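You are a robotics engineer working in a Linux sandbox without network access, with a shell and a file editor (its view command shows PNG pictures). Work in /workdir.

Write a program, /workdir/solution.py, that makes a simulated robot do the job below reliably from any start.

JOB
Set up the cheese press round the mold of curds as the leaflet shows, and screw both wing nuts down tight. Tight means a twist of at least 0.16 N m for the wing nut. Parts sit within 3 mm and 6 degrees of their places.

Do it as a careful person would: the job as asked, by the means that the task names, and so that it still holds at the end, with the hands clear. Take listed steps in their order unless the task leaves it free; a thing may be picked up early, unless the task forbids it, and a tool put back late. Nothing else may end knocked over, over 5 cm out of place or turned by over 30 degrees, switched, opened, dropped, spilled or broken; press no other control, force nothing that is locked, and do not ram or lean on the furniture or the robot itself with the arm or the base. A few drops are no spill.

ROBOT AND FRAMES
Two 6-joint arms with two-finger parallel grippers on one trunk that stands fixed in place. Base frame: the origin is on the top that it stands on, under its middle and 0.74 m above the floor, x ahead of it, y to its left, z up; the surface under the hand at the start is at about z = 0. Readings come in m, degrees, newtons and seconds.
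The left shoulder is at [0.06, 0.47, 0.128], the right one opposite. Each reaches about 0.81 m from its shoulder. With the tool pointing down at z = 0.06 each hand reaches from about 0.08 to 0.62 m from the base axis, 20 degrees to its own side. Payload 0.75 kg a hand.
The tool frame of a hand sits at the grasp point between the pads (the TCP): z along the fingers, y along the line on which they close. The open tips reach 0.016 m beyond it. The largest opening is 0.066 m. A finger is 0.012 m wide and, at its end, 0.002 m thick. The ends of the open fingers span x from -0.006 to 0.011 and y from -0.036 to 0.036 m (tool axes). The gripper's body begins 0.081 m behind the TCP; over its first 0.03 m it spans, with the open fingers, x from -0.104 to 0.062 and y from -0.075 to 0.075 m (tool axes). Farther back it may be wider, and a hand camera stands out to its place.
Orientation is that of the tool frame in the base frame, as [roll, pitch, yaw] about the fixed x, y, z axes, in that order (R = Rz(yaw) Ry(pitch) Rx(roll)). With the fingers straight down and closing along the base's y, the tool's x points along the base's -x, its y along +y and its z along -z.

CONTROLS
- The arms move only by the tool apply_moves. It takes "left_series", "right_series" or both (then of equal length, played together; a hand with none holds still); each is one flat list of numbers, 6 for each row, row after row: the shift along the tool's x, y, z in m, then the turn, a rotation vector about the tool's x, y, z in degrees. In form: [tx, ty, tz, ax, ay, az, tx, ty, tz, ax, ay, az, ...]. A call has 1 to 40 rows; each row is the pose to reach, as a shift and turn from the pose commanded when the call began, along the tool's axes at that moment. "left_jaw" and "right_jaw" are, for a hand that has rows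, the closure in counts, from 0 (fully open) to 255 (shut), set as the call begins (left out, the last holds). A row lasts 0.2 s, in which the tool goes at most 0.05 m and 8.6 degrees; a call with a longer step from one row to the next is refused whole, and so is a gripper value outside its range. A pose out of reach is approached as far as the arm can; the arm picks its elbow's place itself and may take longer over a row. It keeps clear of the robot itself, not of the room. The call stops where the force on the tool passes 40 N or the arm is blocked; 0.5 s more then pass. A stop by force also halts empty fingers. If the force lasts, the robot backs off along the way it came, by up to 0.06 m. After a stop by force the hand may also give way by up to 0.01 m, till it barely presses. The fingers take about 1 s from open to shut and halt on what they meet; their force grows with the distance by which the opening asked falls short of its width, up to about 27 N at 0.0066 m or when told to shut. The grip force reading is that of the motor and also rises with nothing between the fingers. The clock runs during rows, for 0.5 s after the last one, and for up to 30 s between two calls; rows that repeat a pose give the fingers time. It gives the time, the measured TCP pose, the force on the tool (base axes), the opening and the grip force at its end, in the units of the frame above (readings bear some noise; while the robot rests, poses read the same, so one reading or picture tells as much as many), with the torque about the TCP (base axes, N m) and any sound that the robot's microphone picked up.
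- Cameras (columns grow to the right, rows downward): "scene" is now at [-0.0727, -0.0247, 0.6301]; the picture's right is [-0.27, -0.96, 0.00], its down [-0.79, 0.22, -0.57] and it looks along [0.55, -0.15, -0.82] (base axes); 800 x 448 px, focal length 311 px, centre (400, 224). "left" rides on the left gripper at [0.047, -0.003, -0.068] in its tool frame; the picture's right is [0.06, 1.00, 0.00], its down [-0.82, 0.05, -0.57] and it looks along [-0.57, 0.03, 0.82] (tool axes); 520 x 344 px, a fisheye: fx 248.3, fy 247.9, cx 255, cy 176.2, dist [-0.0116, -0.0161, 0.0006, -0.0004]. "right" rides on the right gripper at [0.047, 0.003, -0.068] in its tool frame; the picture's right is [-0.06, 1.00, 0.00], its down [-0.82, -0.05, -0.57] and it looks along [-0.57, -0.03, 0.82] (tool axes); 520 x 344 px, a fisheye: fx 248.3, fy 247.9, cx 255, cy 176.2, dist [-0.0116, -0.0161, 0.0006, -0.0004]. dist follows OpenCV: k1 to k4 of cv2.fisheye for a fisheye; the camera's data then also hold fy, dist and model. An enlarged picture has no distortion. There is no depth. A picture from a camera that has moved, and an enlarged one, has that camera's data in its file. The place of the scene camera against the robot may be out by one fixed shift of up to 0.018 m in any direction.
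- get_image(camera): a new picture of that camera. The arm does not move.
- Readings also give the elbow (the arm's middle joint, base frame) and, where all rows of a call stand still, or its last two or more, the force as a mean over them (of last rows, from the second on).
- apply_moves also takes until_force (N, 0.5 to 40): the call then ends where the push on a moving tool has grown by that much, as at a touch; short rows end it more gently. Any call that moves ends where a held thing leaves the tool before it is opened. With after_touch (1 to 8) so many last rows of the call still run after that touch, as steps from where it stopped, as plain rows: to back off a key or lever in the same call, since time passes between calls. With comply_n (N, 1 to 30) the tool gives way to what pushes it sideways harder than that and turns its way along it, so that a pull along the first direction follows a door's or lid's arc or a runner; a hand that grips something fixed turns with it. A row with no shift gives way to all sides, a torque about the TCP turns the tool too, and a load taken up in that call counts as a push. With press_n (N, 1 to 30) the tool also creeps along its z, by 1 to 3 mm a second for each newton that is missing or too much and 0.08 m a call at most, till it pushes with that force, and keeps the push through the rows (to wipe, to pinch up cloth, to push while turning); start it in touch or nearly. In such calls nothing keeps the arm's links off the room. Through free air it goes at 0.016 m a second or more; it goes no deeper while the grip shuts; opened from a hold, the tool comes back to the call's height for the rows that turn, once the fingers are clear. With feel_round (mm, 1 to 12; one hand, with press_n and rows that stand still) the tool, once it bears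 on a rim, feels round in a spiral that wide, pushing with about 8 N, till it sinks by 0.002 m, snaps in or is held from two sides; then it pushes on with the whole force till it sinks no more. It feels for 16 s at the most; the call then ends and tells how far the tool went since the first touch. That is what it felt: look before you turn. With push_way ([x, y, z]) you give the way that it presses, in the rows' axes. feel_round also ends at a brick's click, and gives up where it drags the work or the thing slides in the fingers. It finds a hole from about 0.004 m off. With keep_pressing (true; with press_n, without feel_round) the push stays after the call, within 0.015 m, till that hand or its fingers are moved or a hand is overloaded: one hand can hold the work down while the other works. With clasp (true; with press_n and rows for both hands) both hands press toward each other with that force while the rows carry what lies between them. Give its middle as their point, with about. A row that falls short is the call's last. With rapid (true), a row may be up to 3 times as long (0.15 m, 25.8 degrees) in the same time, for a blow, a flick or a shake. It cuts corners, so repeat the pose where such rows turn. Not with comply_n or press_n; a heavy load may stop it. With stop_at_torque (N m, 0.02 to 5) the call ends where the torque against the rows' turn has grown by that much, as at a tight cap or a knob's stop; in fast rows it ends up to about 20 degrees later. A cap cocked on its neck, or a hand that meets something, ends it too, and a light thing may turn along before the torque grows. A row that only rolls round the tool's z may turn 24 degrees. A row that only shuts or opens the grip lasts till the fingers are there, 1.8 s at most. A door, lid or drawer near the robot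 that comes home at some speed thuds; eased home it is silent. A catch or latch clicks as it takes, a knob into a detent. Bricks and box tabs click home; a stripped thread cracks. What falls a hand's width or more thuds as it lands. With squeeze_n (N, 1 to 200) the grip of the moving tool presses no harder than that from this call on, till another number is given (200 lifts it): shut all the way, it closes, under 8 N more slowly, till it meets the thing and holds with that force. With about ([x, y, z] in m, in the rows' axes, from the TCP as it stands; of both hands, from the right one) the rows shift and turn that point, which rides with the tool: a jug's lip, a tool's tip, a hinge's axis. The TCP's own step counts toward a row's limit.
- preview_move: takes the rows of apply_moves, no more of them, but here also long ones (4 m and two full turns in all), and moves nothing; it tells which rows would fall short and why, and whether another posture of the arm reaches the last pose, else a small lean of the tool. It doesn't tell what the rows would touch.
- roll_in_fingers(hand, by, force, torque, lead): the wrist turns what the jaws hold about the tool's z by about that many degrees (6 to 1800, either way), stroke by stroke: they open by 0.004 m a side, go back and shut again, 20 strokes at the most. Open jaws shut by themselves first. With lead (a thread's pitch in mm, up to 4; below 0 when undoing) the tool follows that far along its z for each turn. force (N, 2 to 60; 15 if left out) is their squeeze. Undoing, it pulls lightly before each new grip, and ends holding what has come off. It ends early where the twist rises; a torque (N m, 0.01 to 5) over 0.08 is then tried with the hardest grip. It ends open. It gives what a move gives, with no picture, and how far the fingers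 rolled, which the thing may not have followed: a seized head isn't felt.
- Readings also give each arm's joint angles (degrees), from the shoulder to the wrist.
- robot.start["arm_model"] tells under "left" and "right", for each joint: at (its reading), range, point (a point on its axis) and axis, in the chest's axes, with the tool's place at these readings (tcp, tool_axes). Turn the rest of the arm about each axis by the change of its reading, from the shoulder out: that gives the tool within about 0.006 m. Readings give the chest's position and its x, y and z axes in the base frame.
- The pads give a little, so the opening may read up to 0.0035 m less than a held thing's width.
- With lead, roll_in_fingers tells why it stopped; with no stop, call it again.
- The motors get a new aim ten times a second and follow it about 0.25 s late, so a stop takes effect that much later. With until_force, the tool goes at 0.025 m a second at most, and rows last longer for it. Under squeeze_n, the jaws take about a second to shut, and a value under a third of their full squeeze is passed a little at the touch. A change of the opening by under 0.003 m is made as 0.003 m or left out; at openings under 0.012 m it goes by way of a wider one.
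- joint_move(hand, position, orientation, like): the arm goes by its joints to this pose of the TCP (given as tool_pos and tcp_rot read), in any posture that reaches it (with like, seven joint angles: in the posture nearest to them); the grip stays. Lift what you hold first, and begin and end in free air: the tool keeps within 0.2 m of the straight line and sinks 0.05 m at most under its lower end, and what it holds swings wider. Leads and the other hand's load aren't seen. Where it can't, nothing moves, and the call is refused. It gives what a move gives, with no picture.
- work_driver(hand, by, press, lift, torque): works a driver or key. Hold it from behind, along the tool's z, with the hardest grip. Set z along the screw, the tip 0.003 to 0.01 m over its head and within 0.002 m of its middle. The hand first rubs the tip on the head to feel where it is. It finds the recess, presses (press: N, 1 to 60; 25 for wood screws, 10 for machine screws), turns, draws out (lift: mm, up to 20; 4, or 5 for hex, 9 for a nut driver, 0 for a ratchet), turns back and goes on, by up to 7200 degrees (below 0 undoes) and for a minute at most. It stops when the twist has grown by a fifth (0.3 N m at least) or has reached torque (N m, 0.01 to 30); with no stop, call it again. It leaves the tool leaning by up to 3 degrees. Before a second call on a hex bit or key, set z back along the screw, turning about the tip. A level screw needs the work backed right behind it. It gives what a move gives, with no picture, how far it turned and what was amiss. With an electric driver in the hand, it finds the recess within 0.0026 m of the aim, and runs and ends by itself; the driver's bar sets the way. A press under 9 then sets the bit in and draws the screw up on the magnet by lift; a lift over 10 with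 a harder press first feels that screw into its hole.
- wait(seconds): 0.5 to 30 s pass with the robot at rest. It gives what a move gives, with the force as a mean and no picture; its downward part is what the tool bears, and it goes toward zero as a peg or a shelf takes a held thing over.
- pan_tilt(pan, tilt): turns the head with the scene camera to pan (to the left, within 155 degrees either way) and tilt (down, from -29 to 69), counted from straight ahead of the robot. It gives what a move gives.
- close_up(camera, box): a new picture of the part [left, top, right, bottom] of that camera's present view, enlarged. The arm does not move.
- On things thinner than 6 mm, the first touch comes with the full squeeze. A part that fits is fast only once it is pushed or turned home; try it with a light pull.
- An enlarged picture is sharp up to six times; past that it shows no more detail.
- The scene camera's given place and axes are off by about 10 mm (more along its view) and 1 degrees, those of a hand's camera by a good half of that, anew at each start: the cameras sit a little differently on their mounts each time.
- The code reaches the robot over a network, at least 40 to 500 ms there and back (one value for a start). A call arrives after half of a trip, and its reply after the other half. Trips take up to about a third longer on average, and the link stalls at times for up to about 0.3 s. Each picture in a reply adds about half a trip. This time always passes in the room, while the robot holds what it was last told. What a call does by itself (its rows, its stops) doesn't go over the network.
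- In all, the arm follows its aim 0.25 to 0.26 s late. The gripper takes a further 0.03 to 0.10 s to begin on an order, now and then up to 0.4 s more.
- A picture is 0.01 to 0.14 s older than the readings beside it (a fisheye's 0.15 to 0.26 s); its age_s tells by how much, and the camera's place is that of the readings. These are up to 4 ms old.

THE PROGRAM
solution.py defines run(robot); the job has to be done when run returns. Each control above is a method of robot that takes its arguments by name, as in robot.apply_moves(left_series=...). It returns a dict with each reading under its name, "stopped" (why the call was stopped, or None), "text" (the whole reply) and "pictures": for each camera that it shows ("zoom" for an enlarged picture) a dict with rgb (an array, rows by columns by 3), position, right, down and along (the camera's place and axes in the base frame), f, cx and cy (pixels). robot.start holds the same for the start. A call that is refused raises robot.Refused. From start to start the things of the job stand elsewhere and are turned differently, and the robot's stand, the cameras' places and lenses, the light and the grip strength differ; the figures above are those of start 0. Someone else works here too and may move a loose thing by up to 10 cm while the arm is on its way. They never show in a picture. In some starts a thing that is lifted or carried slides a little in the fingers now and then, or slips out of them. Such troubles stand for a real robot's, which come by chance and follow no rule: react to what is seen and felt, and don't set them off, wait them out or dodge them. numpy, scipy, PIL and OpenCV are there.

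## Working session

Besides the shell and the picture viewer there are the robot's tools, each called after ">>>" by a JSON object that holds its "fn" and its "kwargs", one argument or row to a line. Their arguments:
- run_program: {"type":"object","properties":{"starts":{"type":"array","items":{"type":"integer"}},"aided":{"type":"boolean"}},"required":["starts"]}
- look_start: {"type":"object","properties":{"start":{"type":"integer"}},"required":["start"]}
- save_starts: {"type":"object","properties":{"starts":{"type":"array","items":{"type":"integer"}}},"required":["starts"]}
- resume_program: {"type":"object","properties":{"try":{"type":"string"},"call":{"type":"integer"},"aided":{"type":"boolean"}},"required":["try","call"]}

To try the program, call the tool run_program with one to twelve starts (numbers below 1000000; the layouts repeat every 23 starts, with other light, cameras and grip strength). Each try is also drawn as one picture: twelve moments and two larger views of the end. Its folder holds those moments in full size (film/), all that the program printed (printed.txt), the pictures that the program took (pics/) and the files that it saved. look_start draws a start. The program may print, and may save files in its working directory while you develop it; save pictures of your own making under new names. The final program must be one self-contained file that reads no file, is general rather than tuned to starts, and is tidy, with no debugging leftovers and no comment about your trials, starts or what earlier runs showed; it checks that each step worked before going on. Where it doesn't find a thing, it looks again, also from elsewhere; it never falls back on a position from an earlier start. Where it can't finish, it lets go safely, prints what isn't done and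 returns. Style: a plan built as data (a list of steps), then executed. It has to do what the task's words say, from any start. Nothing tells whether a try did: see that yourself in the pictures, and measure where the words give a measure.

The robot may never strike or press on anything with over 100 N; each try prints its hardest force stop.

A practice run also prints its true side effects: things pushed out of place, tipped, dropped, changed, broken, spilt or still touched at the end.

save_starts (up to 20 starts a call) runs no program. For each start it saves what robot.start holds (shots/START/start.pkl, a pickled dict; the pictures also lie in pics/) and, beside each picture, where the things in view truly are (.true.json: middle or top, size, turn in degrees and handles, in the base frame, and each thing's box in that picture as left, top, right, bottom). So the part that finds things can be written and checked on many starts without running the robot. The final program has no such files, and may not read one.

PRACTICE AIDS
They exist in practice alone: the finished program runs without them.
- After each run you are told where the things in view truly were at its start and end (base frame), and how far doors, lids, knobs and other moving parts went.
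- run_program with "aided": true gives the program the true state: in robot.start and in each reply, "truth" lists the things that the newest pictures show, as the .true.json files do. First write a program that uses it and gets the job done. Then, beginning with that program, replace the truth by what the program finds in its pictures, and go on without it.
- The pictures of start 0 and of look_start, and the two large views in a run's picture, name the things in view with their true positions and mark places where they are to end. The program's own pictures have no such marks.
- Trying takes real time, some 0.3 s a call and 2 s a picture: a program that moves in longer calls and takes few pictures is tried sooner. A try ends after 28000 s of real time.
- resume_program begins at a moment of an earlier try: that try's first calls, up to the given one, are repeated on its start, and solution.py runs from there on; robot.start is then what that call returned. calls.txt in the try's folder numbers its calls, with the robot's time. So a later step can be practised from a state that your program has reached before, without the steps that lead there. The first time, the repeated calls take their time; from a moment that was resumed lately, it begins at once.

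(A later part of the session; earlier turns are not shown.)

```bash
cd /workdir; cat src/h_bench* src/i_handle*
```

```text
# ---------------------------------------------------------------- the bench

class Bench:
    """The robot and what it knows of the table."""

    def __init__(self, robot):
        self.robot = robot
        self.arms = [Arm(robot, 'left'), Arm(robot, 'right')]
        self.chance = np.random.default_rng(0)
        self.overview = self.press = None
        self.boards, self.mounted = [], {}
        self.loose = {name: [] for name in KINDS}
        self.mistaken, self.failed_grips = [], []

    def things(self, *ignored):
        """The press, the boards and the parts."""
        bodies = [PRESS.at(self.press), *self.boards, *self.mounted.values(), *sum(self.loose.values(), [])]
        return [body for body in bodies if body not in ignored]

    def obstacles(self, *ignored):
        room = [TABLE if self.boards else TABLE.at(shift(z=0.08)), STAND]
        return room if self.press is None else room + [LEAFLET.at(self.press), *self.things(*ignored)]

    def forget(self, body):
        self.loose = {name: [other for other in bodies if other is not body] for name, bodies in self.loose.items()}

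    def level(self, point):
        """The height of the table, a board or the slab under a point."""
        probe = np.array([[*point[:2], BOARD_TOP / 2]])
        if PRESS.at(self.press).distance(probe)[0] < 0:
            return SLAB[2]
        return BOARD_TOP * any(board.distance(probe)[0] < 0 for board in self.boards)

    def travel(self, arm, goal, margin=0.015, allowed=None):
        balls = hand_balls(arm.gap, arm.load)
        for corner in route(arm, goal, balls, self.obstacles(), margin, allowed):
            stopped = follow(arm, corner)
            if stopped:
                raise Setback(f'the {arm.side} arm was stopped: {stopped}')

    def park(self, but=None):
        """Takes the arms out of the way."""
        for arm in self.arms:
            home = shift(0.27, 0.56 * arm.outward, 0.3) @ turn('y', np.pi)
            if arm is not but and np.linalg.norm(arm.T[:3, 3] - home[:3, 3]) > 0.03:
                self.travel(arm, arm.solve(home), 0.025)

    def look(self, points):
        """An enlarged picture from the scene camera of the part of its view that holds the points."""
        whole = self.overview
        box = framed(whole.project(points).reshape(-1, 2), np.zeros(2), whole.size, [130, 73])
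        return View(self.robot.close_up(camera='scene', box=box)['pictures']['zoom'], whole.T, whole.white)

    # ------------------------------------------------------------ the press

    def find_press(self):
        """Finds the press, sets the scene camera right by it and returns the pattern of its slab."""
        self.robot.pan_tilt(pan=0, tilt=55)
        picture = self.robot.get_image(camera='scene')['pictures']['scene']
        self.overview = View(picture, camera_pose(picture))
        press = PRESS.at(find_slab(self.overview))
        view = self.look(surroundings(press, 0.02))
        press = fitted(press, [view], [30, 30, 15, 1.5, 1.5, 5], (12, 8, 5, 3, 2, 1, 1), pivot=press.T)
        if edge_support(press, view) < 0.25:
            raise Setback('the press is not seen')
        self.press = shift(*press.T[:2, 3]) @ turn('z', heading(press.T))
        view.T = self.overview.T = self.press @ inverse(press.T) @ view.T
        top = slab_top(view, self.press)
        self.overview.white = np.median(top, (0, 1))
        return top.mean(-1)

    def calibrate(self):
        """Finds the errors of both arms and their cameras from pictures of the press."""
        for arm in self.arms:
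            high = arm.solve(shift(z=max(0.28 - arm.T[2, 3], 0.0)) @ arm.T)
            if arm.leeway(high) > 0:
                follow(arm, high)
        self.park()
        marble = self.find_press()
        for arm in self.arms:
            sights, whites = [], []
            for q in telling_poses(arm, self.press, self.obstacles(), 10):
                self.travel(arm, q, 0.03)
                view = arm.look(carry(self.press, corners((-0.1, 0.1), (-0.14, 0.14), [SLAB[2]])))
                try:
                    view.T, weights = camera_by_press(view, self.press, marble)
                except Setback:
                    continue
                sights.append((arm.q, view.T, weights))
                whites.append(np.median(slab_top(view, self.press), (0, 1)))
                unexplained = adjust_arm(arm, self.press, sights)
            self.park()
            if len(sights) < 6 or unexplained > 3:
                raise Setback(f'the {arm.side} arm could not be calibrated')
            arm.white = np.median(whites, 0)

    def follow_press(self):
        """Finds the press anew and, if it has been shifted, takes along what is mounted on it."""
        view = self.look(surroundings(PRESS.at(self.press), 0.1))

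        def refitted(T):
            moved = [body.at(T @ inverse(self.press) @ body.T) for body in self.mounted.values()]
            press = fitted(PRESS.at(T), [view], [8, 8, 0.01, 0.01, 0.01, 3], (6, 4, 2, 1, 1), moved, T)
            return edge_support(press, view, moved), press.T

        T = max(map(refitted, (self.press, find_slab(view))), key=lambda pair: pair[0])[1]
        if np.abs(carry(T, np.diag(SLAB / 2)) - carry(self.press, np.diag(SLAB / 2))).max() > 1.5 * MM:
            self.mounted = {name: body.at(T @ inverse(self.press) @ body.T) for name, body in self.mounted.items()}
            self.press = T

    # ------------------------------------------------------------ the loose parts

    def find_boards(self, views):
        boards, yaws = [], list(turn('z', np.arange(-44, 45, 2) * DEG))
        for side, view in zip((1, -1), views):
            found = search(BOARD, yaws, view, np.array([0.34, 0.3 * side, BOARD_TOP / 2]), 0.15, 'blue')
            board = fitted(max(found, key=lambda pair: pair[0])[1], [view], [5, 5, 0.01, 0.01, 0.01, 2], (5, 3, 2, 1))
            boards += [board] + [PEGS.at(board.T)] * (side < 0)
        self.boards = boards

    def doubt(self, body):
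        """How much less likely a find is because a closer look has already failed there."""
        return 0.2 * sum(other.solids is body.solids and np.linalg.norm(other.centre - body.centre) < 0.02
                         for other in self.mistaken)

    def dropped(self, body, view):
        """A body slid along its line of sight till it rests on what is under it."""
        height = body.centre[2] - body.skin(0.01)[:, 2].min()
        for level in (SLAB[2], BOARD_TOP, 0.0):
            centre = view.on_level(view.project(body.centre), level + height)
            if self.level(centre) == level:
                break
        return body.at(shift(*centre - body.centre) @ body.T)

    def scan(self, kind, views):
        """The places where pictures may be showing a kind of part, likeliest first."""
        taken = [STAND, LEAFLET.at(self.press), *self.things(*self.boards)]
        found, steps = [], np.arange(-0.056, 0.057, 4 * MM)
        for view, x, y in itertools.product(views, np.arange(0.11, 0.6, 0.11), np.arange(-0.605, 0.61, 0.11)):
            middle = np.array([x, y, BOARD_TOP / 2 + kind.shape.middle[2]])
            places = middle + np.array(corners(steps, steps, [0]))
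            tint = tinted(view.from_above(shift(*middle), steps, steps), view.white, kind.tint)
            places = places[(blurred(tint, 1).ravel() > 0.45) & view.shows(places, 10) & view.shows(middle)]
            if len(places) and not hidden(places, view.eye, [*taken[3:], *view.screens], 2 * MM).all():
                found += [(merit, self.dropped(body, view), view)
                          for merit, body in search(kind.shape, kind.usual, view, middle, 0.06, kind.tint) if merit > 0.35]
        for merit, body, view in sorted(found, key=lambda find: self.doubt(find[1]) - find[0]):
            if (min(other.distance(body.centre[None])[0] for other in taken) > 0.9 * body.half.min()
                    and not hidden(body.centre[None], view.eye, view.screens, 2 * MM)[0]):
                taken.append(fitted(body, [view], [3, 3, 0.5, 3, 3, 5], (3, 2, 1)))
                yield taken[-1]

    def find_loose(self, names, views):
        """Finds the parts of some kinds that are not mounted, but for those that were left on top of the press."""
        for name in names:
            self.loose[name] = [body for body in self.loose[name] if body.T[2, 3] > SLAB[2] + 0.02]
        for name in names:
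            kind = KINDS[name]
            missing = kind.count - sum(body.solids is kind.shape.solids for body in self.things())
            self.loose[name] += itertools.islice(self.scan(kind, views), max(missing, 0))

    def survey(self):
        """Finds the press, the boards and the loose parts with the scene camera."""
        self.park()
        self.follow_press()
        views = [self.look(np.array(corners((0.05, 0.62), (0, 0.65 * side), (0, 0.05)))) for side in (1, -1)]
        self.find_boards(views)
        self.find_loose(KINDS, views)

    def sweep(self, name):
        """Looks for a kind of part with the hands' cameras."""
        views = []
        for arm in self.arms:
            self.park(but=arm)
            for x, y in ((0.23, 0.3), (0.45, 0.42), (0.43, 0.13), (0.2, 0.07)):
                aim = np.array([x, y * arm.outward, BOARD_TOP])
                q = viewpoints(arm, aim, 0.3, self.obstacles(), 0.04, self.chance)
                if len(q):
                    self.travel(arm, q[unit((arm.forward(q) @ arm.mount)[:, :3, 3] - aim)[:, 2].argmax()], 0.03)
                    views.append(arm.look(aim + corners((-0.17, 0.17), (-0.17, 0.17), [0])))
        self.find_loose([name], views)

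    def views_of(self, arm, body):
        """Two pictures of a body from the hand's camera, taken from different sides."""
        size, others = np.linalg.norm(body.half), self.things(body)
        q = viewpoints(arm, body.centre, 0.15 + size, self.obstacles(), 0.025, self.chance)[:150]
        if len(q) < 5:
            return []
        eyes = (arm.forward(q) @ arm.mount)[:, :3, 3]
        points = body.skin(size / 2)
        points = points[np.linspace(0, len(points) - 1, 16).astype(int)]
        screened = hidden(np.tile(points, (len(q), 1)), np.repeat(eyes, len(points), 0), others, -MM)
        rays = unit(eyes - body.centre)
        merit = rays[:, 2] - 2 * screened.reshape(len(q), -1).mean(1)
        views = []
        for _ in range(2):
            best = (merit - 0.15 * np.linalg.norm((q - arm.q) * JOINT_COST, axis=1)).argmax()
            self.travel(arm, q[best], 0.02)
            views.append(arm.look(surroundings(body, 0.02)))
            merit += 2 * np.minimum(np.linalg.norm(rays - rays[best], axis=1), 0.75)
        return views

    def inspect(self, guess):
        """A part as measured with the camera of the nearer hand, or None if it is not there."""
        arm = min(self.arms, key=lambda arm: np.linalg.norm((arm.shoulder[:3, 3] + arm.T[:3, 3] / 4
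                                                             - 1.25 * guess.centre)[:2]))
        self.park(but=arm)
        views = self.views_of(arm, guess)
        support, body = recognised(kind_of(guess), views, guess, self.things(guess)) if views else (0, None)
        return upright(body) if support > 0.4 else None

    def locate(self, name):
        """Measures the first loose part of a kind. If it is not there, looks again, also from elsewhere."""
        survey, sweep = self.survey, lambda: self.sweep(name)
        for look_again in (survey, sweep, survey, sweep, None):
            if self.loose[name]:
                guess = self.loose[name][0]
                body = self.inspect(guess)
                if body:
                    self.loose[name][0] = body
                    return body
                self.forget(guess)
                self.mistaken.append(guess)
            if look_again:
                look_again()
        raise Setback(f'the {name} is not found')


# ---------------------------------------------------------------- choosing grips

STANDOFF = 0.04
STEEPEST = 60 * DEG
FINGER_TIPS = np.array([[0, 0, TIP]])

# A place has: the poses in which a part may rest there, the rise above them from which it comes down, the
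# height of the mouth of its guide, how much higher or lower it may come to rest, and whether it screws on.
Place = collections.namedtuple('Place', 'poses rise mouth give threaded', defaults=(0.025, 0.0, 0.0, False))
Move = collections.namedtuple('Move', 'cost arm grip body goal place')


def strain(arm, tools, rise):
    """The cost of tool poses that are come to from a rise above: it grows with the lean and near the limits."""
    leeway = np.minimum(arm.leeway(arm.solve(tools)), arm.leeway(arm.solve(shift(z=rise) @ tools)))
    lean = np.arccos(np.clip(-tools[..., 2, 2], -1, 1))
    cost = (lean / (40 * DEG)) ** 2 + np.maximum(1 - leeway / (20 * DEG), 0) ** 2
    return np.where((leeway > 5 * DEG) & (lean < STEEPEST), cost, np.inf)


def alike(tools, other):
    """Which tool poses come to the same place from nearly the same side as another."""
    return ((np.linalg.norm(tools[:, :3, 3] - other[:3, 3], axis=1) < 0.012)
            & ((tools[:, :3, :3] * other[:3, :3]).sum((1, 2)) > 1 + 2 * np.cos(10 * DEG)))


def crowding(bench, arm, grip, body, tools, rise):
    """The cost of having the open hand near other things than a body, at tool poses and on the way down to them."""
    floors = [TABLE, *(board for board in bench.boards if board.solids is BOARD.solids)]
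    obstacles = [thing for thing in bench.obstacles(body) if thing not in floors]
    balls = hand_balls(grip.opening)
    balls[:, 3] += 4 * MM * (balls[:, 3] > 0)
    q = arm.solve(shift(z=np.array([0, 0.1, 0.3, 0.6, 1]) * rise)[:, None] @ tools)
    below, beside = clearance(arm, q[0], balls, floors) + grip.sink, clearance(arm, q, balls, obstacles).min(0)
    cost = np.exp(-below / (1.5 * MM)) + 4 * np.exp(-beside / (4 * MM))
    return np.where((below > 0.8 * MM) & (beside > 1.5 * MM), cost, np.inf)


def add_crowding(bench, arm, grip, body, poses, rise, strains):
    """The whole cost of a grip on a part in those of some poses that may be the best; the others cost endlessly much."""
    costs, order = np.full(len(poses), np.inf), np.argsort(strains)[:np.isfinite(strains).sum()]
    for batch in np.array_split(order, 1 + len(order) // 40):
        if strains[batch[0]] + 0.2 > costs.min():
            break
        costs[batch] = strains[batch] + crowding(bench, arm, grip, body, poses[batch] @ grip.T, rise)
    return costs


def best_move(bench, grips, body, place):
    """The arm and the grip that best take a part to one of the poses of a place, or None."""
    if not len(place.poses):
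        return None
    ends = [(body.T @ np.array(kind_of(body).symmetries), STANDOFF), (np.array(place.poses), place.rise)]
    options, best = [], Move(np.inf, *[None] * 5)
    for grip, arm in itertools.product(grips, bench.arms):
        if all((poses[:, 2] @ grip.T[:, 2]).min() < -np.cos(STEEPEST) for poses, _ in ends):
            a, b = (strain(arm, poses @ grip.T, rise) for poses, rise in ends)
            a = a + 1.5 * sum(alike(ends[0][0] @ grip.T, failed) for failed in bench.failed_grips)
            options.append((grip.cost + a.min() + b.min(), arm, grip, a, b))
    for least, arm, grip, a, b in sorted(options, key=lambda option: option[0]):
        if least + 0.4 >= best.cost:
            break
        a = add_crowding(bench, arm, grip, body, *ends[0], a)
        if grip.cost + a.min() + b.min() + 0.2 >= best.cost:
            continue
        b = add_crowding(bench, arm, grip, body, *ends[1], b)
        starts, stops = (np.nan_to_num(arm.solve(poses @ grip.T)) for poses, _ in ends)
        total = (grip.cost + a[:, None] + b + 0.1 * np.linalg.norm(starts[:, None] - stops, axis=-1)
                 + 0.03 * np.linalg.norm(starts - arm.q, axis=-1)[:, None])
        i, j = np.unravel_index(total.argmin(), total.shape)
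        if total[i, j] < best.cost:
            best = Move(total[i, j], arm, grip, body.at(ends[0][0][i]), ends[1][0][j], place)
    return best if best.arm else None


# ---------------------------------------------------------------- taking and putting

def check_load(bench, arm):
    """Measures how the load sits in the fingers."""
    if abs(arm.gap - arm.move.grip.width + 1.5 * MM) > 4.5 * MM:
        raise Setback('the part has slipped')
    tool, others, body = arm.T, bench.things(), arm.carried()[0]
    view = arm.look(surroundings(body, 0.015))
    support, body = best_fit(body, view, np.array(kind_of(body).play), others, tool)
    if support < 0.35:
        raise Setback('the part is not seen in the fingers')
    arm.load = body.at(inverse(tool) @ body.T)


def check_unmoved(bench, arm, body, guess):
    """Makes sure that a part still lies where it was measured."""
    view, others = arm.look(surroundings(body, 0.01)), bench.things(guess)
    seen = fitted(body, [view], [2, 2, 1, 3, 3, 3], (3, 2, 1), others)
    if edge_support(seen, view, others) < 0.35 or np.linalg.norm(seen.centre - body.centre) > 3 * MM:
        raise Setback('the part has been moved')


def steady(arm):
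    """A test that tool poses keep the mold, if that is the load, within a small tilt of how it is now."""
    up = arm.T[2, :3]
    return (lambda tools: tools[..., 2, :3] @ up > np.cos(14 * DEG)) if arm.load.solids is MOLD.solids else None


def lift(bench, arm):
    """Raises the load straight up till it is free of whatever guides it."""
    load, around = arm.carried()[0], np.concatenate([thing.skin(0.01) for thing in bench.things()])
    free = (rise for rise in np.arange(STANDOFF, 0.16, 0.01) if load.distance(around - rise * UP).min() > 7 * MM)
    slide(arm, shift(z=next(free, STANDOFF)) @ arm.T, 6 * MM)


def take(bench, move, guess):
    """Grips a part that has been measured and lifts it."""
    arm, grip, body = move.arm, move.grip, move.body
    tool = body.T @ grip.T
    bench.park(but=arm)
    bench.failed_grips.append(tool)
    arm.set_gap(grip.opening)
    bench.travel(arm, arm.solve(shift(z=STANDOFF) @ tool))
    for height, tolerance in ((STANDOFF, 2 * MM), (0, 1.2 * MM)):
        align(arm, shift(z=height) @ tool, FINGER_TIPS, tolerance)
        check_unmoved(bench, arm, body, guess)
    if grip.sink:
        slide(arm, shift(z=-grip.sink) @ tool, free=False)
    arm.set_gap(0)
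    if abs(arm.gap - grip.width + 1.5 * MM) > 4.5 * MM:
        arm.set_gap(grip.opening)
        raise Setback('the fingers missed the part')
    bench.forget(guess)
    arm.load, arm.move = body.at(inverse(arm.T) @ body.T), move
    lift(bench, arm)
    check_load(bench, arm)
    bench.failed_grips.pop()


def press_on(arm, start, way, goal):
    """Moves up or down (way is 1 or -1) over a tool pose till the tool is at the height goal or is held back."""
    target = shift(z=arm.T[2, 3] - start[2, 3]) @ start
    while way * (goal - arm.T[2, 3]) > 0.5 * MM:
        lag = way * (target[2, 3] - arm.T[2, 3])
        if lag > 9 * MM or (lag > 4 * MM and -way * arm.force[2] > 8):
            return False
        target = shift(z=way * 3 * MM) @ target
        stopped = arm.send(arm.solve(np.array([target] * 2)), free=False)
        if stopped:
            raise Setback(f'the {arm.side} arm was stopped: {stopped}')
    return True


def lower(arm, start, level):
    """Lowers the load till it rests on something or is at a level. Returns how far above that it is."""
    press_on(arm, start, -1, arm.T[2, 3] - arm.carried()[0].T[2, 3] + level)
    return arm.carried()[0].T[2, 3] - level


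def held_fast(arm):
    """Tries the load with a light pull."""
    return not press_on(arm, arm.T, 1, arm.T[2, 3] + 3.5 * MM)


def start_thread(arm):
    """Turns the nut in the fingers onto its rod. Returns whether the thread has taken it."""
    before = arm.q
    arm.roll(np.pi, 12 * DEG, stop_at_torque=0.15)
    if held_fast(arm):
        return True
    slide(arm, shift(z=10 * MM) @ arm.T)
    arm.roll(before[5] - arm.q[5])
    return False


def let_go(bench, arm, rise):
    """Opens the fingers, notes where the part was left and lifts the hand clear."""
    arm.send(arm.q[None], free=False)
    bench.loose[name_of(arm.load)].insert(0, arm.carried()[0])
    arm.set_gap(arm.move.grip.opening)
    arm.load = None
    slide(arm, shift(z=max(rise, STANDOFF)) @ arm.T)


def insert(bench, move):
    """Carries the load over its goal and lowers it there."""
    arm, place = move.arm, move.place

    def tool(height):
        return shift(z=height) @ move.goal @ inverse(arm.load.T)

    bench.travel(arm, arm.solve(tool(place.rise)), 0.012, steady(arm))
    for attempt in range(6):
        align(arm, tool(place.rise), arm.load.leads, 2.5 * MM)
        check_load(bench, arm)
        start = shift(*bench.chance.normal(0, 0.25 * MM * attempt, 2)) @ tool(place.mouth + 4 * MM)
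        align(arm, start, arm.load.leads, 0.8 * MM)
        left = lower(arm, start, move.goal[2, 3] - place.give) - 2 * place.give
        if left < max(place.mouth / 2, 4 * MM) and (not place.threaded or start_thread(arm)):
            return
    raise Setback('the part does not go into its place')


def put_back(bench, arm):
    """Sets the load down where it was taken from, unless it has fallen or a thread holds it."""
    def tool(height):
        return shift(z=height) @ arm.move.body.T @ inverse(arm.load.T)

    to_goal = np.linalg.norm((arm.carried()[0].T - arm.move.goal)[:3, 3])
    if not arm.grips:
        if to_goal < arm.move.place.rise + 0.01:
            bench.loose[name_of(arm.load)].insert(0, arm.load.at(arm.move.goal))
        arm.load = None
        return
    if not (arm.move.place.threaded and to_goal < 6 * MM and held_fast(arm)):
        lift(bench, arm)
        bench.travel(arm, arm.solve(tool(STANDOFF)), 0.012, steady(arm))
        align(arm, tool(STANDOFF), arm.load.leads, 2 * MM)
        lower(arm, tool(STANDOFF), arm.move.body.T[2, 3] - 5 * MM)
    let_go(bench, arm, STANDOFF)
```

```bash
cd /workdir; cat src/k_plan*
```

```text
# ---------------------------------------------------------------- mounting a part

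SPOTS = [(0.14, 0.0)] + [(x, y * side) for side in (-1, 1) for x, y in (
    (0.14, 0.04), (0.14, 0.08), (0.15, 0.13), (0.27, 0.27), (0.38, 0.3), (0.3, 0.37), (0.37, 0.41))]


def seat(bench, step):
    """The place where a step's part is to rest."""
    base = bench.mounted[step.base] if step.base else BOARD.at(bench.press)
    threaded = step.kind == 'nut'
    level = ROD_TOP if threaded else base.T[2, 3] + step.rest
    middle = base.T if step.rod is None else bench.press @ shift(y=step.rod * ROD_SIDE)
    mouth = base.T[2, 3] + step.mouth if step.rod is None else ROD_TOP
    highest = max(base.skin(0.02)[:, 2].max(), mouth)
    poses = shift(*middle[:2, 3], level) @ turn('z', heading(bench.press) + np.pi / 2) @ np.array(
        TWO_WAYS if step.kind == 'bar' else ROUND)
    if threaded:
        wrist = bench.arms[step.rod < 0].solve(poses @ KINDS['nut'].grips[0].T)[:, 5]
        poses = poses[np.abs(wrist + 90 * DEG) < 45 * DEG]
    return Place(poses, highest - level + 0.015, mouth - level, step.give, threaded)


def seated(body, place):
    """Whether an upright body rests in a place."""
    misses = np.array([body.at(T).leads for T in place.poses]) - body.leads
    return (tilt(body.T) < 4.5 * DEG and np.abs(misses[0, :, 2].mean()) < place.give + 2.5 * MM
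            and np.linalg.norm(misses[..., :2], axis=-1).max(-1).min() < 2.2 * MM)


def serves(arm, T):
    """Whether an arm reaches a pose from straight above."""
    return np.isfinite(strain(arm, T @ np.array(turns([180], 90)), STANDOFF).min())


def rests(bench, body, attitudes, spots):
    """Poses in which a part may be laid down at those of some spots that are level and free."""
    others = [STAND, *(thing for thing in bench.things(body) if thing.solids is not BOARD.solids)]
    size, poses = np.linalg.norm(body.half), []
    laid = [T @ shift(*-body.middle) for T in attitudes]
    laid = [shift(z=-body.at(T).skin(2 * MM)[:, 2].min()) @ T for T in laid]
    for spot in np.array(spots):
        levels = {bench.level(spot + (size + 8 * MM) * T[:2, 0]) for T in turns([0], 45)}
        middle = np.array([*spot, max(levels)])
        if len(levels) == 1 and min(other.distance(middle[None], 0.2)[0] for other in others) > size + 0.01:
            poses += [shift(*middle) @ T for T in laid]
    return np.array(poses).reshape(-1, 4, 4)


def easily_stood_up(bench, body, poses):
    """Those of some lying poses from which a hand can well take a part at half a right angle."""
    costs = np.full(len(poses), np.inf)
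    halfway = [grip for grip in kind_of(body).turning if abs(grip.T[2, 2] + np.cos(45 * DEG)) < 0.01 and not grip.sink]
    for arm, grip in itertools.product(bench.arms, halfway):
        for tools in (poses @ grip.T, poses @ turn('z', np.pi) @ grip.T):
            cost = grip.cost + strain(arm, tools, STANDOFF)
            better = cost < costs
            if better.any():
                cost[better] += crowding(bench, arm, grip, body, tools[better], STANDOFF)
                costs = np.minimum(costs, cost)
    return poses[costs < costs.min(initial=9) + 0.8]


def next_move(bench, body, place):
    """The move that brings a part to its place, or else stands it up within reach of that, or lays it better."""
    kind, grips = kind_of(body), kind_of(body).turning or kind_of(body).grips
    arms = [arm for arm in bench.arms if serves(arm, shift(z=0.01) @ place.poses[0])] or bench.arms
    handy = [spot for spot in SPOTS if any(serves(arm, shift(*spot)) for arm in arms)]
    move = best_move(bench, kind.grips, body, place)
    move = move or best_move(bench, grips, body, Place(rests(bench, body, turns([0], 15), handy)))
    if kind.turning and (not move or (move.place is not place and move.cost > 6)):
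        lying = easily_stood_up(bench, body, rests(bench, body, turns([90], 15), SPOTS))
        move = best_move(bench, grips, body, Place(lying)) or move
    if not move:
        bench.mistaken.append(body)
        raise Setback('no grip is free')
    return move


def mount(bench, step):
    """Puts a part in its place, and makes sure that it rests there."""
    for _ in range(6):
        body = bench.locate(step.kind)
        place = seat(bench, step)
        if seated(body, place):
            bench.mounted[step.name] = squared(body, body.T[2, 3] if place.give else place.poses[0, 2, 3])
            bench.forget(body)
            return
        move = next_move(bench, body, place)
        take(bench, move, body)
        insert(bench, move)
        let_go(bench, move.arm, move.place.rise)
    raise Setback('the part does not stay in its place')


# ---------------------------------------------------------------- screwing the nuts down

PITCH = 1.25 * MM
HUB = KINDS['nut'].grips[0]._replace(opening=56 * MM)
LAST_ROLL = 170 * DEG
# The twist (N m) that the wrist has to read: the 0.16 asked, with ample room for the friction of its joint.
TIGHT = 0.4


def over_hub(arm, nut):
    """The tool pose on a nut's hub, across its wings, from which the wrist has half a turn to go."""
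    tools = nut.T @ np.array(TWO_WAYS) @ HUB.T
    return tools[np.abs(arm.solve(tools)[:, 5] + 80 * DEG).argmin()]


def find_nut(bench, arm, name):
    """Measures where a nut on its rod stands under the open hand, and how it is turned."""
    nut = bench.mounted[name]
    view = arm.look(surroundings(nut, 0.015))
    for spread in (14, 45):
        support, seen = best_fit(nut, view, np.array([1.5, 1.5, 0.5, 0.2, 0.2, spread]), bench.things(nut), nut.T)
        if support > 0.5:
            bench.mounted[name] = squared(seen, nut.T[2, 3])
            return over_hub(arm, bench.mounted[name])
    raise Setback(f'the {name} is not seen on its rod')


def reach_nut(bench, arm, name):
    """Brings the open hand down round a nut on its rod."""
    bench.park(but=arm)
    arm.set_gap(HUB.opening)
    bench.travel(arm, arm.solve(shift(z=STANDOFF) @ over_hub(arm, bench.mounted[name])))
    tool = find_nut(bench, arm, name)
    arm.roll(arm.solve(tool)[5] - arm.q[5])
    align(arm, shift(z=STANDOFF) @ tool, FINGER_TIPS, 2 * MM)
    slide(arm, tool)


def half_turn(bench, arm, name, step):
    """Takes a nut by its hub and gives it half a turn, in steps. Returns the twist at which it halted, if it did."""
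    back = arm.solve(over_hub(arm, bench.mounted[name]))[5] - arm.q[5]
    if abs(back) > 10 * DEG:
        arm.roll(back)
    align(arm, find_nut(bench, arm, name), FINGER_TIPS, 1.0 * MM)
    arm.set_gap(0)
    if abs(arm.gap - HUB.width + 1.5 * MM) > 3 * MM:
        raise Setback(f'the fingers missed the {name}')
    nut, before, twist = bench.mounted[name], arm.q[5], 0.0
    if arm.roll(min(np.pi, LAST_ROLL - before), step, stop_at_torque=0.18):
        last = min(arm.q[5] + 45 * DEG, LAST_ROLL)
        while twist < TIGHT and arm.q[5] < last and not arm.roll(2.5 * DEG):
            twist = arm.twist
    turned = arm.q[5] - before
    bench.mounted[name] = nut.at(nut.T @ shift(z=-PITCH * turned / (2 * np.pi)) @ turn('z', -turned))
    arm.send(arm.q[None], free=False)
    arm.set_gap(HUB.opening)
    return twist


def screw(bench, step):
    """Turns a nut down till it is a gap above its collar or, with no gap, till it is tight on it."""
    arm, collar = bench.arms[step.rod < 0], bench.mounted[step.collar]

    def gap():
        return bench.mounted[step.nut].T[2, 3] - collar.T[2, 3] - 2 * collar.middle[2]

    reach_nut(bench, arm, step.nut)
    for _ in range(30):
        twist = half_turn(bench, arm, step.nut, 22 * DEG if gap() > 1.5 * MM else 8 * DEG)
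        if twist > TIGHT or gap() < (step.gap or -3 * MM):
            break
    slide(arm, shift(z=STANDOFF) @ arm.T)
    if not step.gap:
        nut = bench.inspect(bench.mounted[step.nut])
        if nut:
            bench.mounted[step.nut] = squared(nut, nut.T[2, 3])
        if not nut or twist < TIGHT or abs(gap()) > 2.5 * MM:
            raise Setback(f'the {step.nut} is not tight on its collar')
        print(f'The {step.nut} bore a twist of {twist:.2f} N m.')


# ---------------------------------------------------------------- the job

Mount = collections.namedtuple('Mount', 'name kind base rest mouth rod give', defaults=(None, None, 0.0))
Screw = collections.namedtuple('Screw', 'name nut collar rod gap')
Look = collections.namedtuple('Look', 'name method')
ACTIONS = {Look: lambda bench, step: step.method(bench), Mount: mount, Screw: screw}
PLAN = [
    Look('calibrating the arms', Bench.calibrate),
    Look('finding the parts', Bench.survey),
    Mount('drip pan', 'pan', None, SLAB[2], SLAB[2] + 14 * MM),
    Mount('mold', 'mold', 'drip pan', 4 * MM, 10 * MM),
    Mount('follower', 'follower', 'mold', 52 * MM, 85 * MM, give=10 * MM),
    Mount('pusher', 'pusher', 'follower', 10 * MM, 32 * MM),
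    Mount('cross bar', 'bar', 'pusher', 50 * MM, rod=0),
    Mount('right collar', 'collar', 'cross bar', 20 * MM, rod=-1),
    Mount('left collar', 'collar', 'cross bar', 20 * MM, rod=1),
    Mount('right wing nut', 'nut', 'right collar', None, rod=-1, give=5 * MM),
    Mount('left wing nut', 'nut', 'left collar', None, rod=1, give=5 * MM),
    Screw('running the left wing nut down', 'left wing nut', 'left collar', 1, 1.2 * MM),
    Screw('tightening the right wing nut', 'right wing nut', 'right collar', -1, None),
    Screw('tightening the left wing nut', 'left wing nut', 'left collar', 1, None),
]
TRIES = 8


def clear_hands(bench):
    """Sets down what the hands hold and raises them well above everything."""
    for arm in bench.arms:
        if arm.load:
            put_back(bench, arm)
        elif arm.grips:
            arm.set_gap(arm.gap + 14 * MM)
        raised = (shift(z=rise) @ arm.T for rise in np.arange(0.26 - arm.T[2, 3], 0.01, -0.02))
        T = next((T for T in raised if arm.leeway(arm.solve(T)) > 2 * DEG), None)
        if T is not None:
            slide(arm, T)


def recover(bench):
    """Frees the hands after a setback and looks at everything anew."""
    clear_hands(bench)
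    if bench.boards:
        bench.survey()


def finish(bench):
    clear_hands(bench)
    bench.park()


def persist(bench, name, action):
    """Tries an action again and again till it works. Returns whether it did."""
    for attempt in range(TRIES):
        try:
            if attempt:
                recover(bench)
            action()
            return True
        except (Setback, bench.robot.Refused) as setback:
            print(f'Setback with {name}: {setback}')
    return False


def run(robot):
    bench, steps = Bench(robot), list(PLAN)
    while steps and persist(bench, steps[0].name, lambda: ACTIONS[type(steps[0])](bench, steps[0])):
        steps.pop(0)
    persist(bench, 'clearing the hands', lambda: finish(bench))
    print('Not done: ' + ', '.join(step.name for step in steps) if steps else 'The press is set up and tight.')
```

```bash
cd /workdir; ls dev runs; cat dev/build.py dev/ed.py dev/aid.py dev/trace.py dev/off.py dev/data.py dev/t25.py dev/mont.py
```

```text
dev:
_src.py
aid.py
build.py
data.py
e1.py
e2.py
e3.py
e4.py
e5.py
e6.py
e7.py
e8.py
e9.py
ed.py
explib.py
geo.py
lib.py
mont.py
off.py
rec.py
servo.py
servo2.py
servo3.py
servo4.py
t10.py
t11.py
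t12.py
t13.py
t14.py
t15.py
t16.py
t17.py
t18.py
t19.py
t20.py
t21.py
t22.py
t23.py
t24.py
t25.py
t3.py
t4.py
t5.py
t6.py
t7.py
t8.py
t9.py
trace.py

runs:
002_start0
003_start0
004_start0
004_start4
005_start4
006_start0
007_start0
008_start0
008_start4
009_start2
009_start3
010_start11
010_start5
011_start11
011_start5
012_start0
012_start1
012_start2
012_start3
012_start4
012_start5
012_start6
012_start7
012_start8
012_start9
013_start10
013_start11
013_start12
013_start13
013_start14
013_start15
013_start16
013_start17
013_start18
013_start19
014_start14
014_start16
014_start19
014_start2
014_start3
015_start4
016_start4
017_start4
018_start4
019_start4
020_start4
021_start4
022_start4
023_start4
024_start4
025_start0
025_start16
025_start19
import sys,glob
def source(): return ''.join(open(f).read() for f in sorted(glob.glob('/workdir/src/*.py')))
if __name__=='__main__':
    s=source()
    if len(sys.argv)>1:
        s=s.replace('def run(robot)','def main(robot)')+open('/workdir/dev/rec.py').read()
        for f in sys.argv[1:]:
            if ':' in f:
                import pickle,base64
                run,name=f.split(':'); st=pickle.load(open(f'/workdir/runs/{run}/states.pkl','rb'))[name]; print('resume at call',pickle.loads(st)['calls'])
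                s+=f'\nSTATE={base64.b64encode(st)!r}\nFROM={name!r}\n'
            elif f!='rec': s+='\n'+open(f).read()
    open('/workdir/solution.py','w').write(s); compile(s,'solution.py','exec'); print(len(s.splitlines()),'lines')
def sub(f,a,b):
    f='/workdir/'+(f if '/' in f else [g for g in __import__('glob').glob('src/*.py',root_dir='/workdir') if g[4:].startswith(f)][0])
    s=open(f).read(); assert s.count(a)==1,(f,s.count(a),a); open(f,'w').write(s.replace(a,b))
def between(f,a,b,new):
    f='/workdir/'+(f if '/' in f else [g for g in __import__('glob').glob('src/*.py',root_dir='/workdir') if g[4:].startswith(f)][0])
    s=open(f).read(); i=s.index(a); j=s.index(b,i+1) if b else len(s); open(f,'w').write(s[:i]+new+s[j:])
U6=np.array([MM]*3+[DEG]*3)
def truth_of(b,r=None):
    r=r or b.robot.get_image(camera='scene')
    return r['truth']
def frame_of(b):
    cy=round(b.press[1,3]/0.05)*0.05
    return b.press@shift(-0.305,-cy)
def keep(views,name='views.pkl'):
    pickle.dump([(tag,dict(rgb=v.raw,f=v.f,cx=v.centre[0]+.5,cy=v.centre[1]+.5),v.T,hand) for tag,v,hand in views],open(name,'wb'))
_vi=View.__init__
def _init(s,p,T,*a): _vi(s,p,T,*a); s.raw=np.asarray(p['rgb'],np.uint8)
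View.__init__=_init

# ---- dev tracing
import os
_T=dict(n=0,views=[],b=None,F=None)
def _calls(): return len(_T['b'].robot.log)-1 if _T['b'] else 0
def _say(*a): print(f'[{_calls()}]',*a,flush=True)
def _kind(body): return next((k for k,v in KINDS.items() if v.shape.solids is body.solids),'?')
def _truth(body):
    for n,k,r in _T['b'].robot.log[::-1][:3]:
        if r.get('truth'):
            c=[carry(_T.setdefault('F0',frame_of(_T['b'])),t['centre'])-body.centre for t in r['truth'] if _kind(body) in t['name']]
            if c: return 'err '+str(-min(c,key=np.linalg.norm)/MM)
    return ''
def _pic(tag,view,bodies,others=()):
    im=view.raw.copy()
    for b,col in [(b,(0,255,0)) for b in bodies]:
        P,_=b.outline(view.eye,7/view.scale(b.centre),[o for o in (*others,*view.screens) if o.solids is not b.solids])
        for u in view.project(P):
            if abs(u).max()<5000: cv2.circle(im,tuple(np.round(u*16).astype(int).tolist()),14,col,-1,cv2.LINE_AA,4)
    _T['n']+=1; cv2.imwrite(f"v{_T['n']:03d}_{_calls()}_{tag}.jpg",im[...,::-1])
def _pk(b): return (_kind(b) if _kind(b)!='?' else next((k for k in('PRESS','BOARD','PEGS') if globals()[k].solids is b.solids),'fingers'),b.T,b.half)
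def _keep(tag,views,body,others,**k):
    _T['views'].append(dict(tag=tag,call=_calls(),body=_pk(body),others=[_pk(o) for o in others],truth=_T['b'].robot.log[-1][2].get('truth'),F=frame_of(_T['b']),
        views=[(dict(jpg=cv2.imencode('.jpg',v.raw,[1,97])[1],f=v.f,cx=v.centre[0]+.5,cy=v.centre[1]+.5),v.T,[_pk(o) for o in v.screens]) for v in views],**k))
def _wrap(holder,name):
    def deco(f):
        old=holder[name] if isinstance(holder,dict) else getattr(holder,name)
        new=lambda *a,**k:f(old,*a,**k)
        holder.__setitem__(name,new) if isinstance(holder,dict) else setattr(holder,name,new)
    return deco
G=globals()
@_wrap(Bench,'__init__')
def _(old,s,r):
    _T['b']=s; old(s,r)
    if 'STATE' in G:
        restored(r,s)
        while PLAN[0].name!=FROM: PLAN.pop(0)
    if 'LAST' in G:
        while PLAN[-1].name!=LAST: PLAN.pop()
@_wrap(Arm,'look')
def _(old,s,p): _T['arm']=s; _T['view']=old(s,p); return _T['view']
@_wrap(Setback,'__init__')
def _(old,s,*a): old(s,*a); _say('SETBACK',*a,[f.name for f in traceback.extract_stack()[-9:-2] if f.name not in('_','<lambda>')])
@_wrap(Bench,'find_loose')
def _(old,s,names,views):
    t=_time.process_time(); r=old(s,names,views); _say('found',len(views),'views',round(_time.process_time()-t),'s',{k:[(b.centre/MM).round().astype(int).tolist() for b in v] for k,v in s.loose.items() if v and k in names})
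    if _T.setdefault('sv',0) or len(views)>2:
        for v in views: _pic('survey',v,sum(s.loose.values(),[]))
    _T['sv']+=1
@_wrap(Bench,'follow_press')
def _(old,s):
    p=s.press; _T.setdefault('F0',frame_of(s)); old(s)
    if p is not s.press: _say('PRESS MOVED',difference(s.press,p)/UNITS)
@_wrap(G,'adjust_arm')
def _(old,arm,press,sights):
    r=old(arm,press,sights)
    if len(sights)>=9: _say('calib',arm.side,len(sights),f'{r:.2f}',arm.offsets/DEG)
    return r
@_wrap(G,'recognised')
def _(old,kind,views,guess,others):
    s,b=old(kind,views,guess,others); _say(' seen',_kind(b),f'{s:.2f}',b.centre/MM,f'tilt {tilt(b.T)/DEG:.1f} roll {np.arcsin(b.T[2,0])/DEG:.0f}',_truth(b))
    for v in views: _pic('seen_'+_kind(b),v,[b],others)
    _keep('seen',views,guess,others,result=b.T); return s,b
@_wrap(G,'best_fit')
def _(old,body,view,spread,others,P):
    s,b=old(body,view,spread,others,P)
    if _T['arm'].load or s<0.6: _say('  held',_kind(b),f'{s:.2f}',(difference(inverse(P)@b.T@inverse(body.T)@P,np.eye(4))/UNITS).round(1),f'gap {_T["arm"].gap/MM:.1f}',_truth(b))
    _pic('held_'+_kind(b),view,[b],others); _keep('held',[view],body,others,result=b.T,tool=P,held=True); return s,b
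@_wrap(G,'check_unmoved')
def _(old,bench,arm,body,guess):
    try: old(bench,arm,body,guess)
    except Setback: _pic('moved_'+_kind(body),_T['view'],[body],bench.things(guess)); _say('  ',_truth(body)); raise
    finally: _keep('unmoved',[_T['view']],body,bench.things(guess),tool=arm.T)
@_wrap(G,'best_move')
def _(old,bench,grips,body,place):
    t=_time.process_time(); m=old(bench,grips,body,place); t=round(_time.process_time()-t,1)
    if not m: _say(' no move',t); return m
    ln=lambda T:round(np.arccos(-T[2,2])/DEG)
    _say(' move',m.arm.side,f'cost {m.cost:.2f} width {m.grip.width/MM:.0f} open {m.grip.opening/MM:.0f} gripcost {m.grip.cost} lean',ln(m.body.T@m.grip.T),ln(m.goal@m.grip.T),'to',m.goal[:3,3]/MM,round(tilt(m.goal)/DEG),t,'s'); return m
@_wrap(G,'lower')
def _(old,arm,start,level,*a):
    p=(arm.T@arm.load.T)[:3,3]; h=old(arm,start,level,*a); _say('  lowered',(p/MM).round(1),'->',((arm.T@arm.load.T)[:3,3]/MM).round(1),f'left {h/MM:.1f}',arm.readings[arm.side+'_ft_force'],_truth(arm.carried()[0])); return h
@_wrap(G,'start_thread')
def _(old,arm):
    z=arm.T[2,3]; r=old(arm); _say('  thread',r,f'dz {(arm.T[2,3]-z)/MM:.1f}',arm.force,f'gap {arm.gap/MM:.1f}',_truth(arm.carried()[0])); return r
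@_wrap(G,'half_turn')
def _(old,bench,arm,name,*a):
    c=_calls(); r=old(bench,arm,name,*a); L=[x[2] for x in bench.robot.log[c:] if 'stop_at_torque' in x[1]][-1]
    if L['stopped'] or np.linalg.norm(L[arm.side+'_ft_force'])>12: _say('  turn',arm.side,f'twist {r:.2f} z {bench.mounted[name].T[2,3]/MM:.1f} calls {_calls()-c}',L[arm.side+'_ft_force'],_truth(bench.mounted[name]),(L['stopped'] or '')[:60])
    return r
@_wrap(G,'align')
def _(old,arm,T,points,tol,*a):
    c=_calls(); r=old(arm,T,points,tol,*a)
    if _calls()-c>5: _say('  align',_calls()-c,'calls',(difference(arm.T,T)/UNITS).round(1))
    return r
def checkpoint(bench,name):
    _say('STEP',name,'t',max(a.readings['clock'] for a in bench.arms))
    def arm(a):
        d={k:v for k,v in a.__dict__.items() if k not in('robot','readings','given','friction','load','lens','move')}
        d['lens']={**a.lens,'rgb':a.lens['rgb'].shape}
        return d,copy.deepcopy(a.friction.__dict__),(a.given.shoulder,a.given.links),a.load and _pk(a.load)
    o=bench.overview
    if not o: return
    rest={k:v for k,v in bench.__dict__.items() if k not in('mistaken','robot','arms','overview','boards','loose','mounted')}
    _T.setdefault('states',{})[name]=pickle.dumps(dict(calls=_calls()+_T.get('before',0),rest=rest,over=(o.T,o.f,o.centre,o.size,o.white),boards=[_pk(b) for b in bench.boards],
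        loose={k:[b.T for b in v] for k,v in bench.loose.items()},mounted={k:_pk(b) for k,b in bench.mounted.items()},arms=[arm(a) for a in bench.arms]))
def _unpk(p): return (KINDS[p[0]].shape if p[0] in KINDS else G[p[0]]).at(p[1])
def restored(robot,b):
    import base64
    S=pickle.loads(base64.b64decode(STATE));  b.mistaken=[]; b.__dict__.update(S['rest']); r=robot.wait(seconds=0.5); _T['before']=S['calls']
    o=b.overview=View.__new__(View); o.T,o.f,o.centre,o.size,o.white=S['over']; o.screens=()
    b.boards=[_unpk(p) for p in S['boards']]; b.loose={k:[KINDS[k].shape.at(T) for T in v] for k,v in S['loose'].items()}; b.mounted={k:_unpk(p) for k,p in S['mounted'].items()}; b.arms=[]
    for d,f,g,l in S['arms']:
        a=Arm.__new__(Arm); a.__dict__.update(d); a.robot,a.readings,a.given,a.friction,a.load=robot,r,Linkage(*g),Friction(),l and _unpk(l)
        a.move=None; a.friction.__dict__.update(f); a.lens['rgb']=np.zeros(a.lens['rgb']); b.arms.append(a)
    return b
@_wrap(G,'persist')
def _(old,bench,name,action):
    checkpoint(bench,name); return old(bench,name,action)
@_wrap(Rec,'save')
def _(old,s):
    old(s); pickle.dump(_T['views'],open('views.pkl','wb')); pickle.dump(_T.get('states'),open('states.pkl','wb')); print('cpu',round(_time.process_time()))
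from data import *
def restore(run,name,n=None):
    S=pickle.loads(pickle.load(open(f'/workdir/runs/{run}/states.pkl','rb'))[name]); f=Fake(n or int(run.split('start')[1])%23%20)
    b=Bench(f); b.__dict__.update(S['rest']); b.failed_grips=[]
    b.boards=[unpk(p) for p in S['boards']]; b.loose={k:[KINDS[k].shape.at(T) for T in v] for k,v in S['loose'].items()}; b.mounted={k:unpk(p) for k,p in S['mounted'].items()}
    for a,(d,fr,g,l) in zip(b.arms,S['arms']): a.__dict__.update({k:v for k,v in d.items() if k!='lens'})
    return b
def case(run,name,call):
    b=restore(run,name); r=[r for r in records(run) if r['tag']=='seen' and r['call']==call][0]; k=r['body'][0]
    body=upright(KINDS[k].shape.at(r['result'])); b.loose[k]=[body]+[x for x in b.loose[k] if np.linalg.norm(x.centre-body.centre)>.03 and x.centre[0]<.5]
    return b,body,seat(b,[s for s in PLAN if s.name==name][0])
ln=lambda T:round(np.arccos(-T[2,2])/DEG)
def show(m,place): return f"{m.arm.side[0].upper()} lean {ln(m.body.T@m.grip.T)}/{ln(m.goal@m.grip.T)} w{m.grip.width/MM:.0f} open {m.grip.opening/MM:.0f} gc {m.grip.cost:.1f} cost {m.cost:.1f} "+('PLACE' if m.place is place else f'@{(m.goal[:2,3]/MM).round()} tilt {tilt(m.goal)/DEG:.0f}')
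from lib import *
def load(n):
    V=pickle.load(open(f'/workdir/runs/{"012" if n<10 else "013"}_start{n}/views.pkl','rb'))
    _,tr,F,press=V[0][0]
    return dict(truth=tr,F=F,press=press,over=View(V[0][1],V[0][2]),left=View(V[1][1],V[1][2]),right=View(V[2][1],V[2][2]),parts=[(v[0][1],v[0][2],View(v[1],v[2])) for v in V[3:]])
def u8(v): return np.clip(v.rgb,0,255).astype(np.uint8)
B={'pan':PAN,'mold':MOLD,'follower':FOLLOWER,'pusher':PUSHER,'bar':BAR,'collar':COLLAR,'nut':NUT}
def kind_of(t): return [k for k in B if k in t['name']][0]
def true_body(t,F,sg=1):
    b=B[kind_of(t)]
    R=turn('z',t['yaw']*DEG)@turn('x',sg*t['tilt']*DEG)
    return b.at(F@pose(position=t['centre'])@R@pose(position=-b.middle))
def unpk(p):
    k,T,half=p
    if k in KINDS: return KINDS[k].shape.at(T)
    if k!='fingers': return globals()[k].at(T)
    return fingers(max(2*(half[1]-.03),0)).at(T)
def unview(v):
    p,T,sc=v; p=dict(p); p['rgb']=cv2.imdecode(p['jpg'],1); return View(p,T,None,[unpk(s) for s in sc])
def records(run): return pickle.load(open(f'/workdir/runs/{run}/views.pkl','rb'))
def truth_near(r,name,centre):
    c=[t for t in r['truth'] or [] if name in t['name']]
    return min(c,key=lambda t:np.linalg.norm(carry(r['F'],t['centre'])-centre)) if c else None
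from off import *
for run,name,call in (('025_start0','left collar',348),('025_start16','pusher',180),('025_start19','left wing nut',496)):
    b,body,place=case(run,name,call); k=kind_of(body); arm=b.arms[1]; out=[]
    floors=[TABLE,*b.boards[:2]]; obs=[t for t in b.obstacles(body) if t not in floors]
    for g in k.turning:
        tools=body.T@np.array(k.symmetries)@g.T; s=strain(arm,tools,STANDOFF); ok=np.isfinite(s)
        if not ok.any(): continue
        tools=tools[ok]; balls=hand_balls(g.opening); balls[:,3]+=4*MM*(balls[:,3]>0)
        q=arm.solve(shift(z=np.array([0,.1,.3,.6,1])*STANDOFF)[:,None]@tools)
        be=clearance(arm,q[0],balls,floors); bs=np.array([clearance(arm,q,balls,[o]).min(0) for o in obs])
        for i in range(len(tools)): out.append((min(be[i],bs[:,i].min())/MM,be[i]/MM,bs[:,i].min()/MM,bs[:,i].argmin(),ln(tools[i]),g.width/MM,g.opening/MM,g.cost,s[ok][i]))
    out.sort(reverse=True); print(run,len(out)); print(np.array(out[:6]).round(1))
import sys
from PIL import Image, ImageDraw
def mont(files,out,cols=3,w=520,labels=None):
    ims=[Image.open(f).convert('RGB') if isinstance(f,str) else Image.fromarray(f) for f in files]
    ims=[i.resize((w,int(i.height*w/i.width)),Image.LANCZOS) if i.width!=w else i for i in ims]
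    rows=[ims[i:i+cols] for i in range(0,len(ims),cols)]
    H=sum(max(i.height for i in r) for r in rows)
    M=Image.new('RGB',(w*min(cols,len(ims)),H)); y=0;k=0
    d=ImageDraw.Draw(M)
    for r in rows:
        for j,i in enumerate(r):
            M.paste(i,(j*w,y))
            lab=labels[k] if labels else (files[k].split('/')[-1][:-4] if isinstance(files[k],str) else str(k))
            d.rectangle((j*w,y,j*w+6*len(lab)+4,y+12),fill=(0,0,0)); d.text((j*w+2,y),lab,fill=(255,255,0)); k+=1
        y+=max(i.height for i in r)
    M.save(out)
if __name__=='__main__':
    mont(sys.argv[4:],sys.argv[1],int(sys.argv[2]),int(sys.argv[3]))
```

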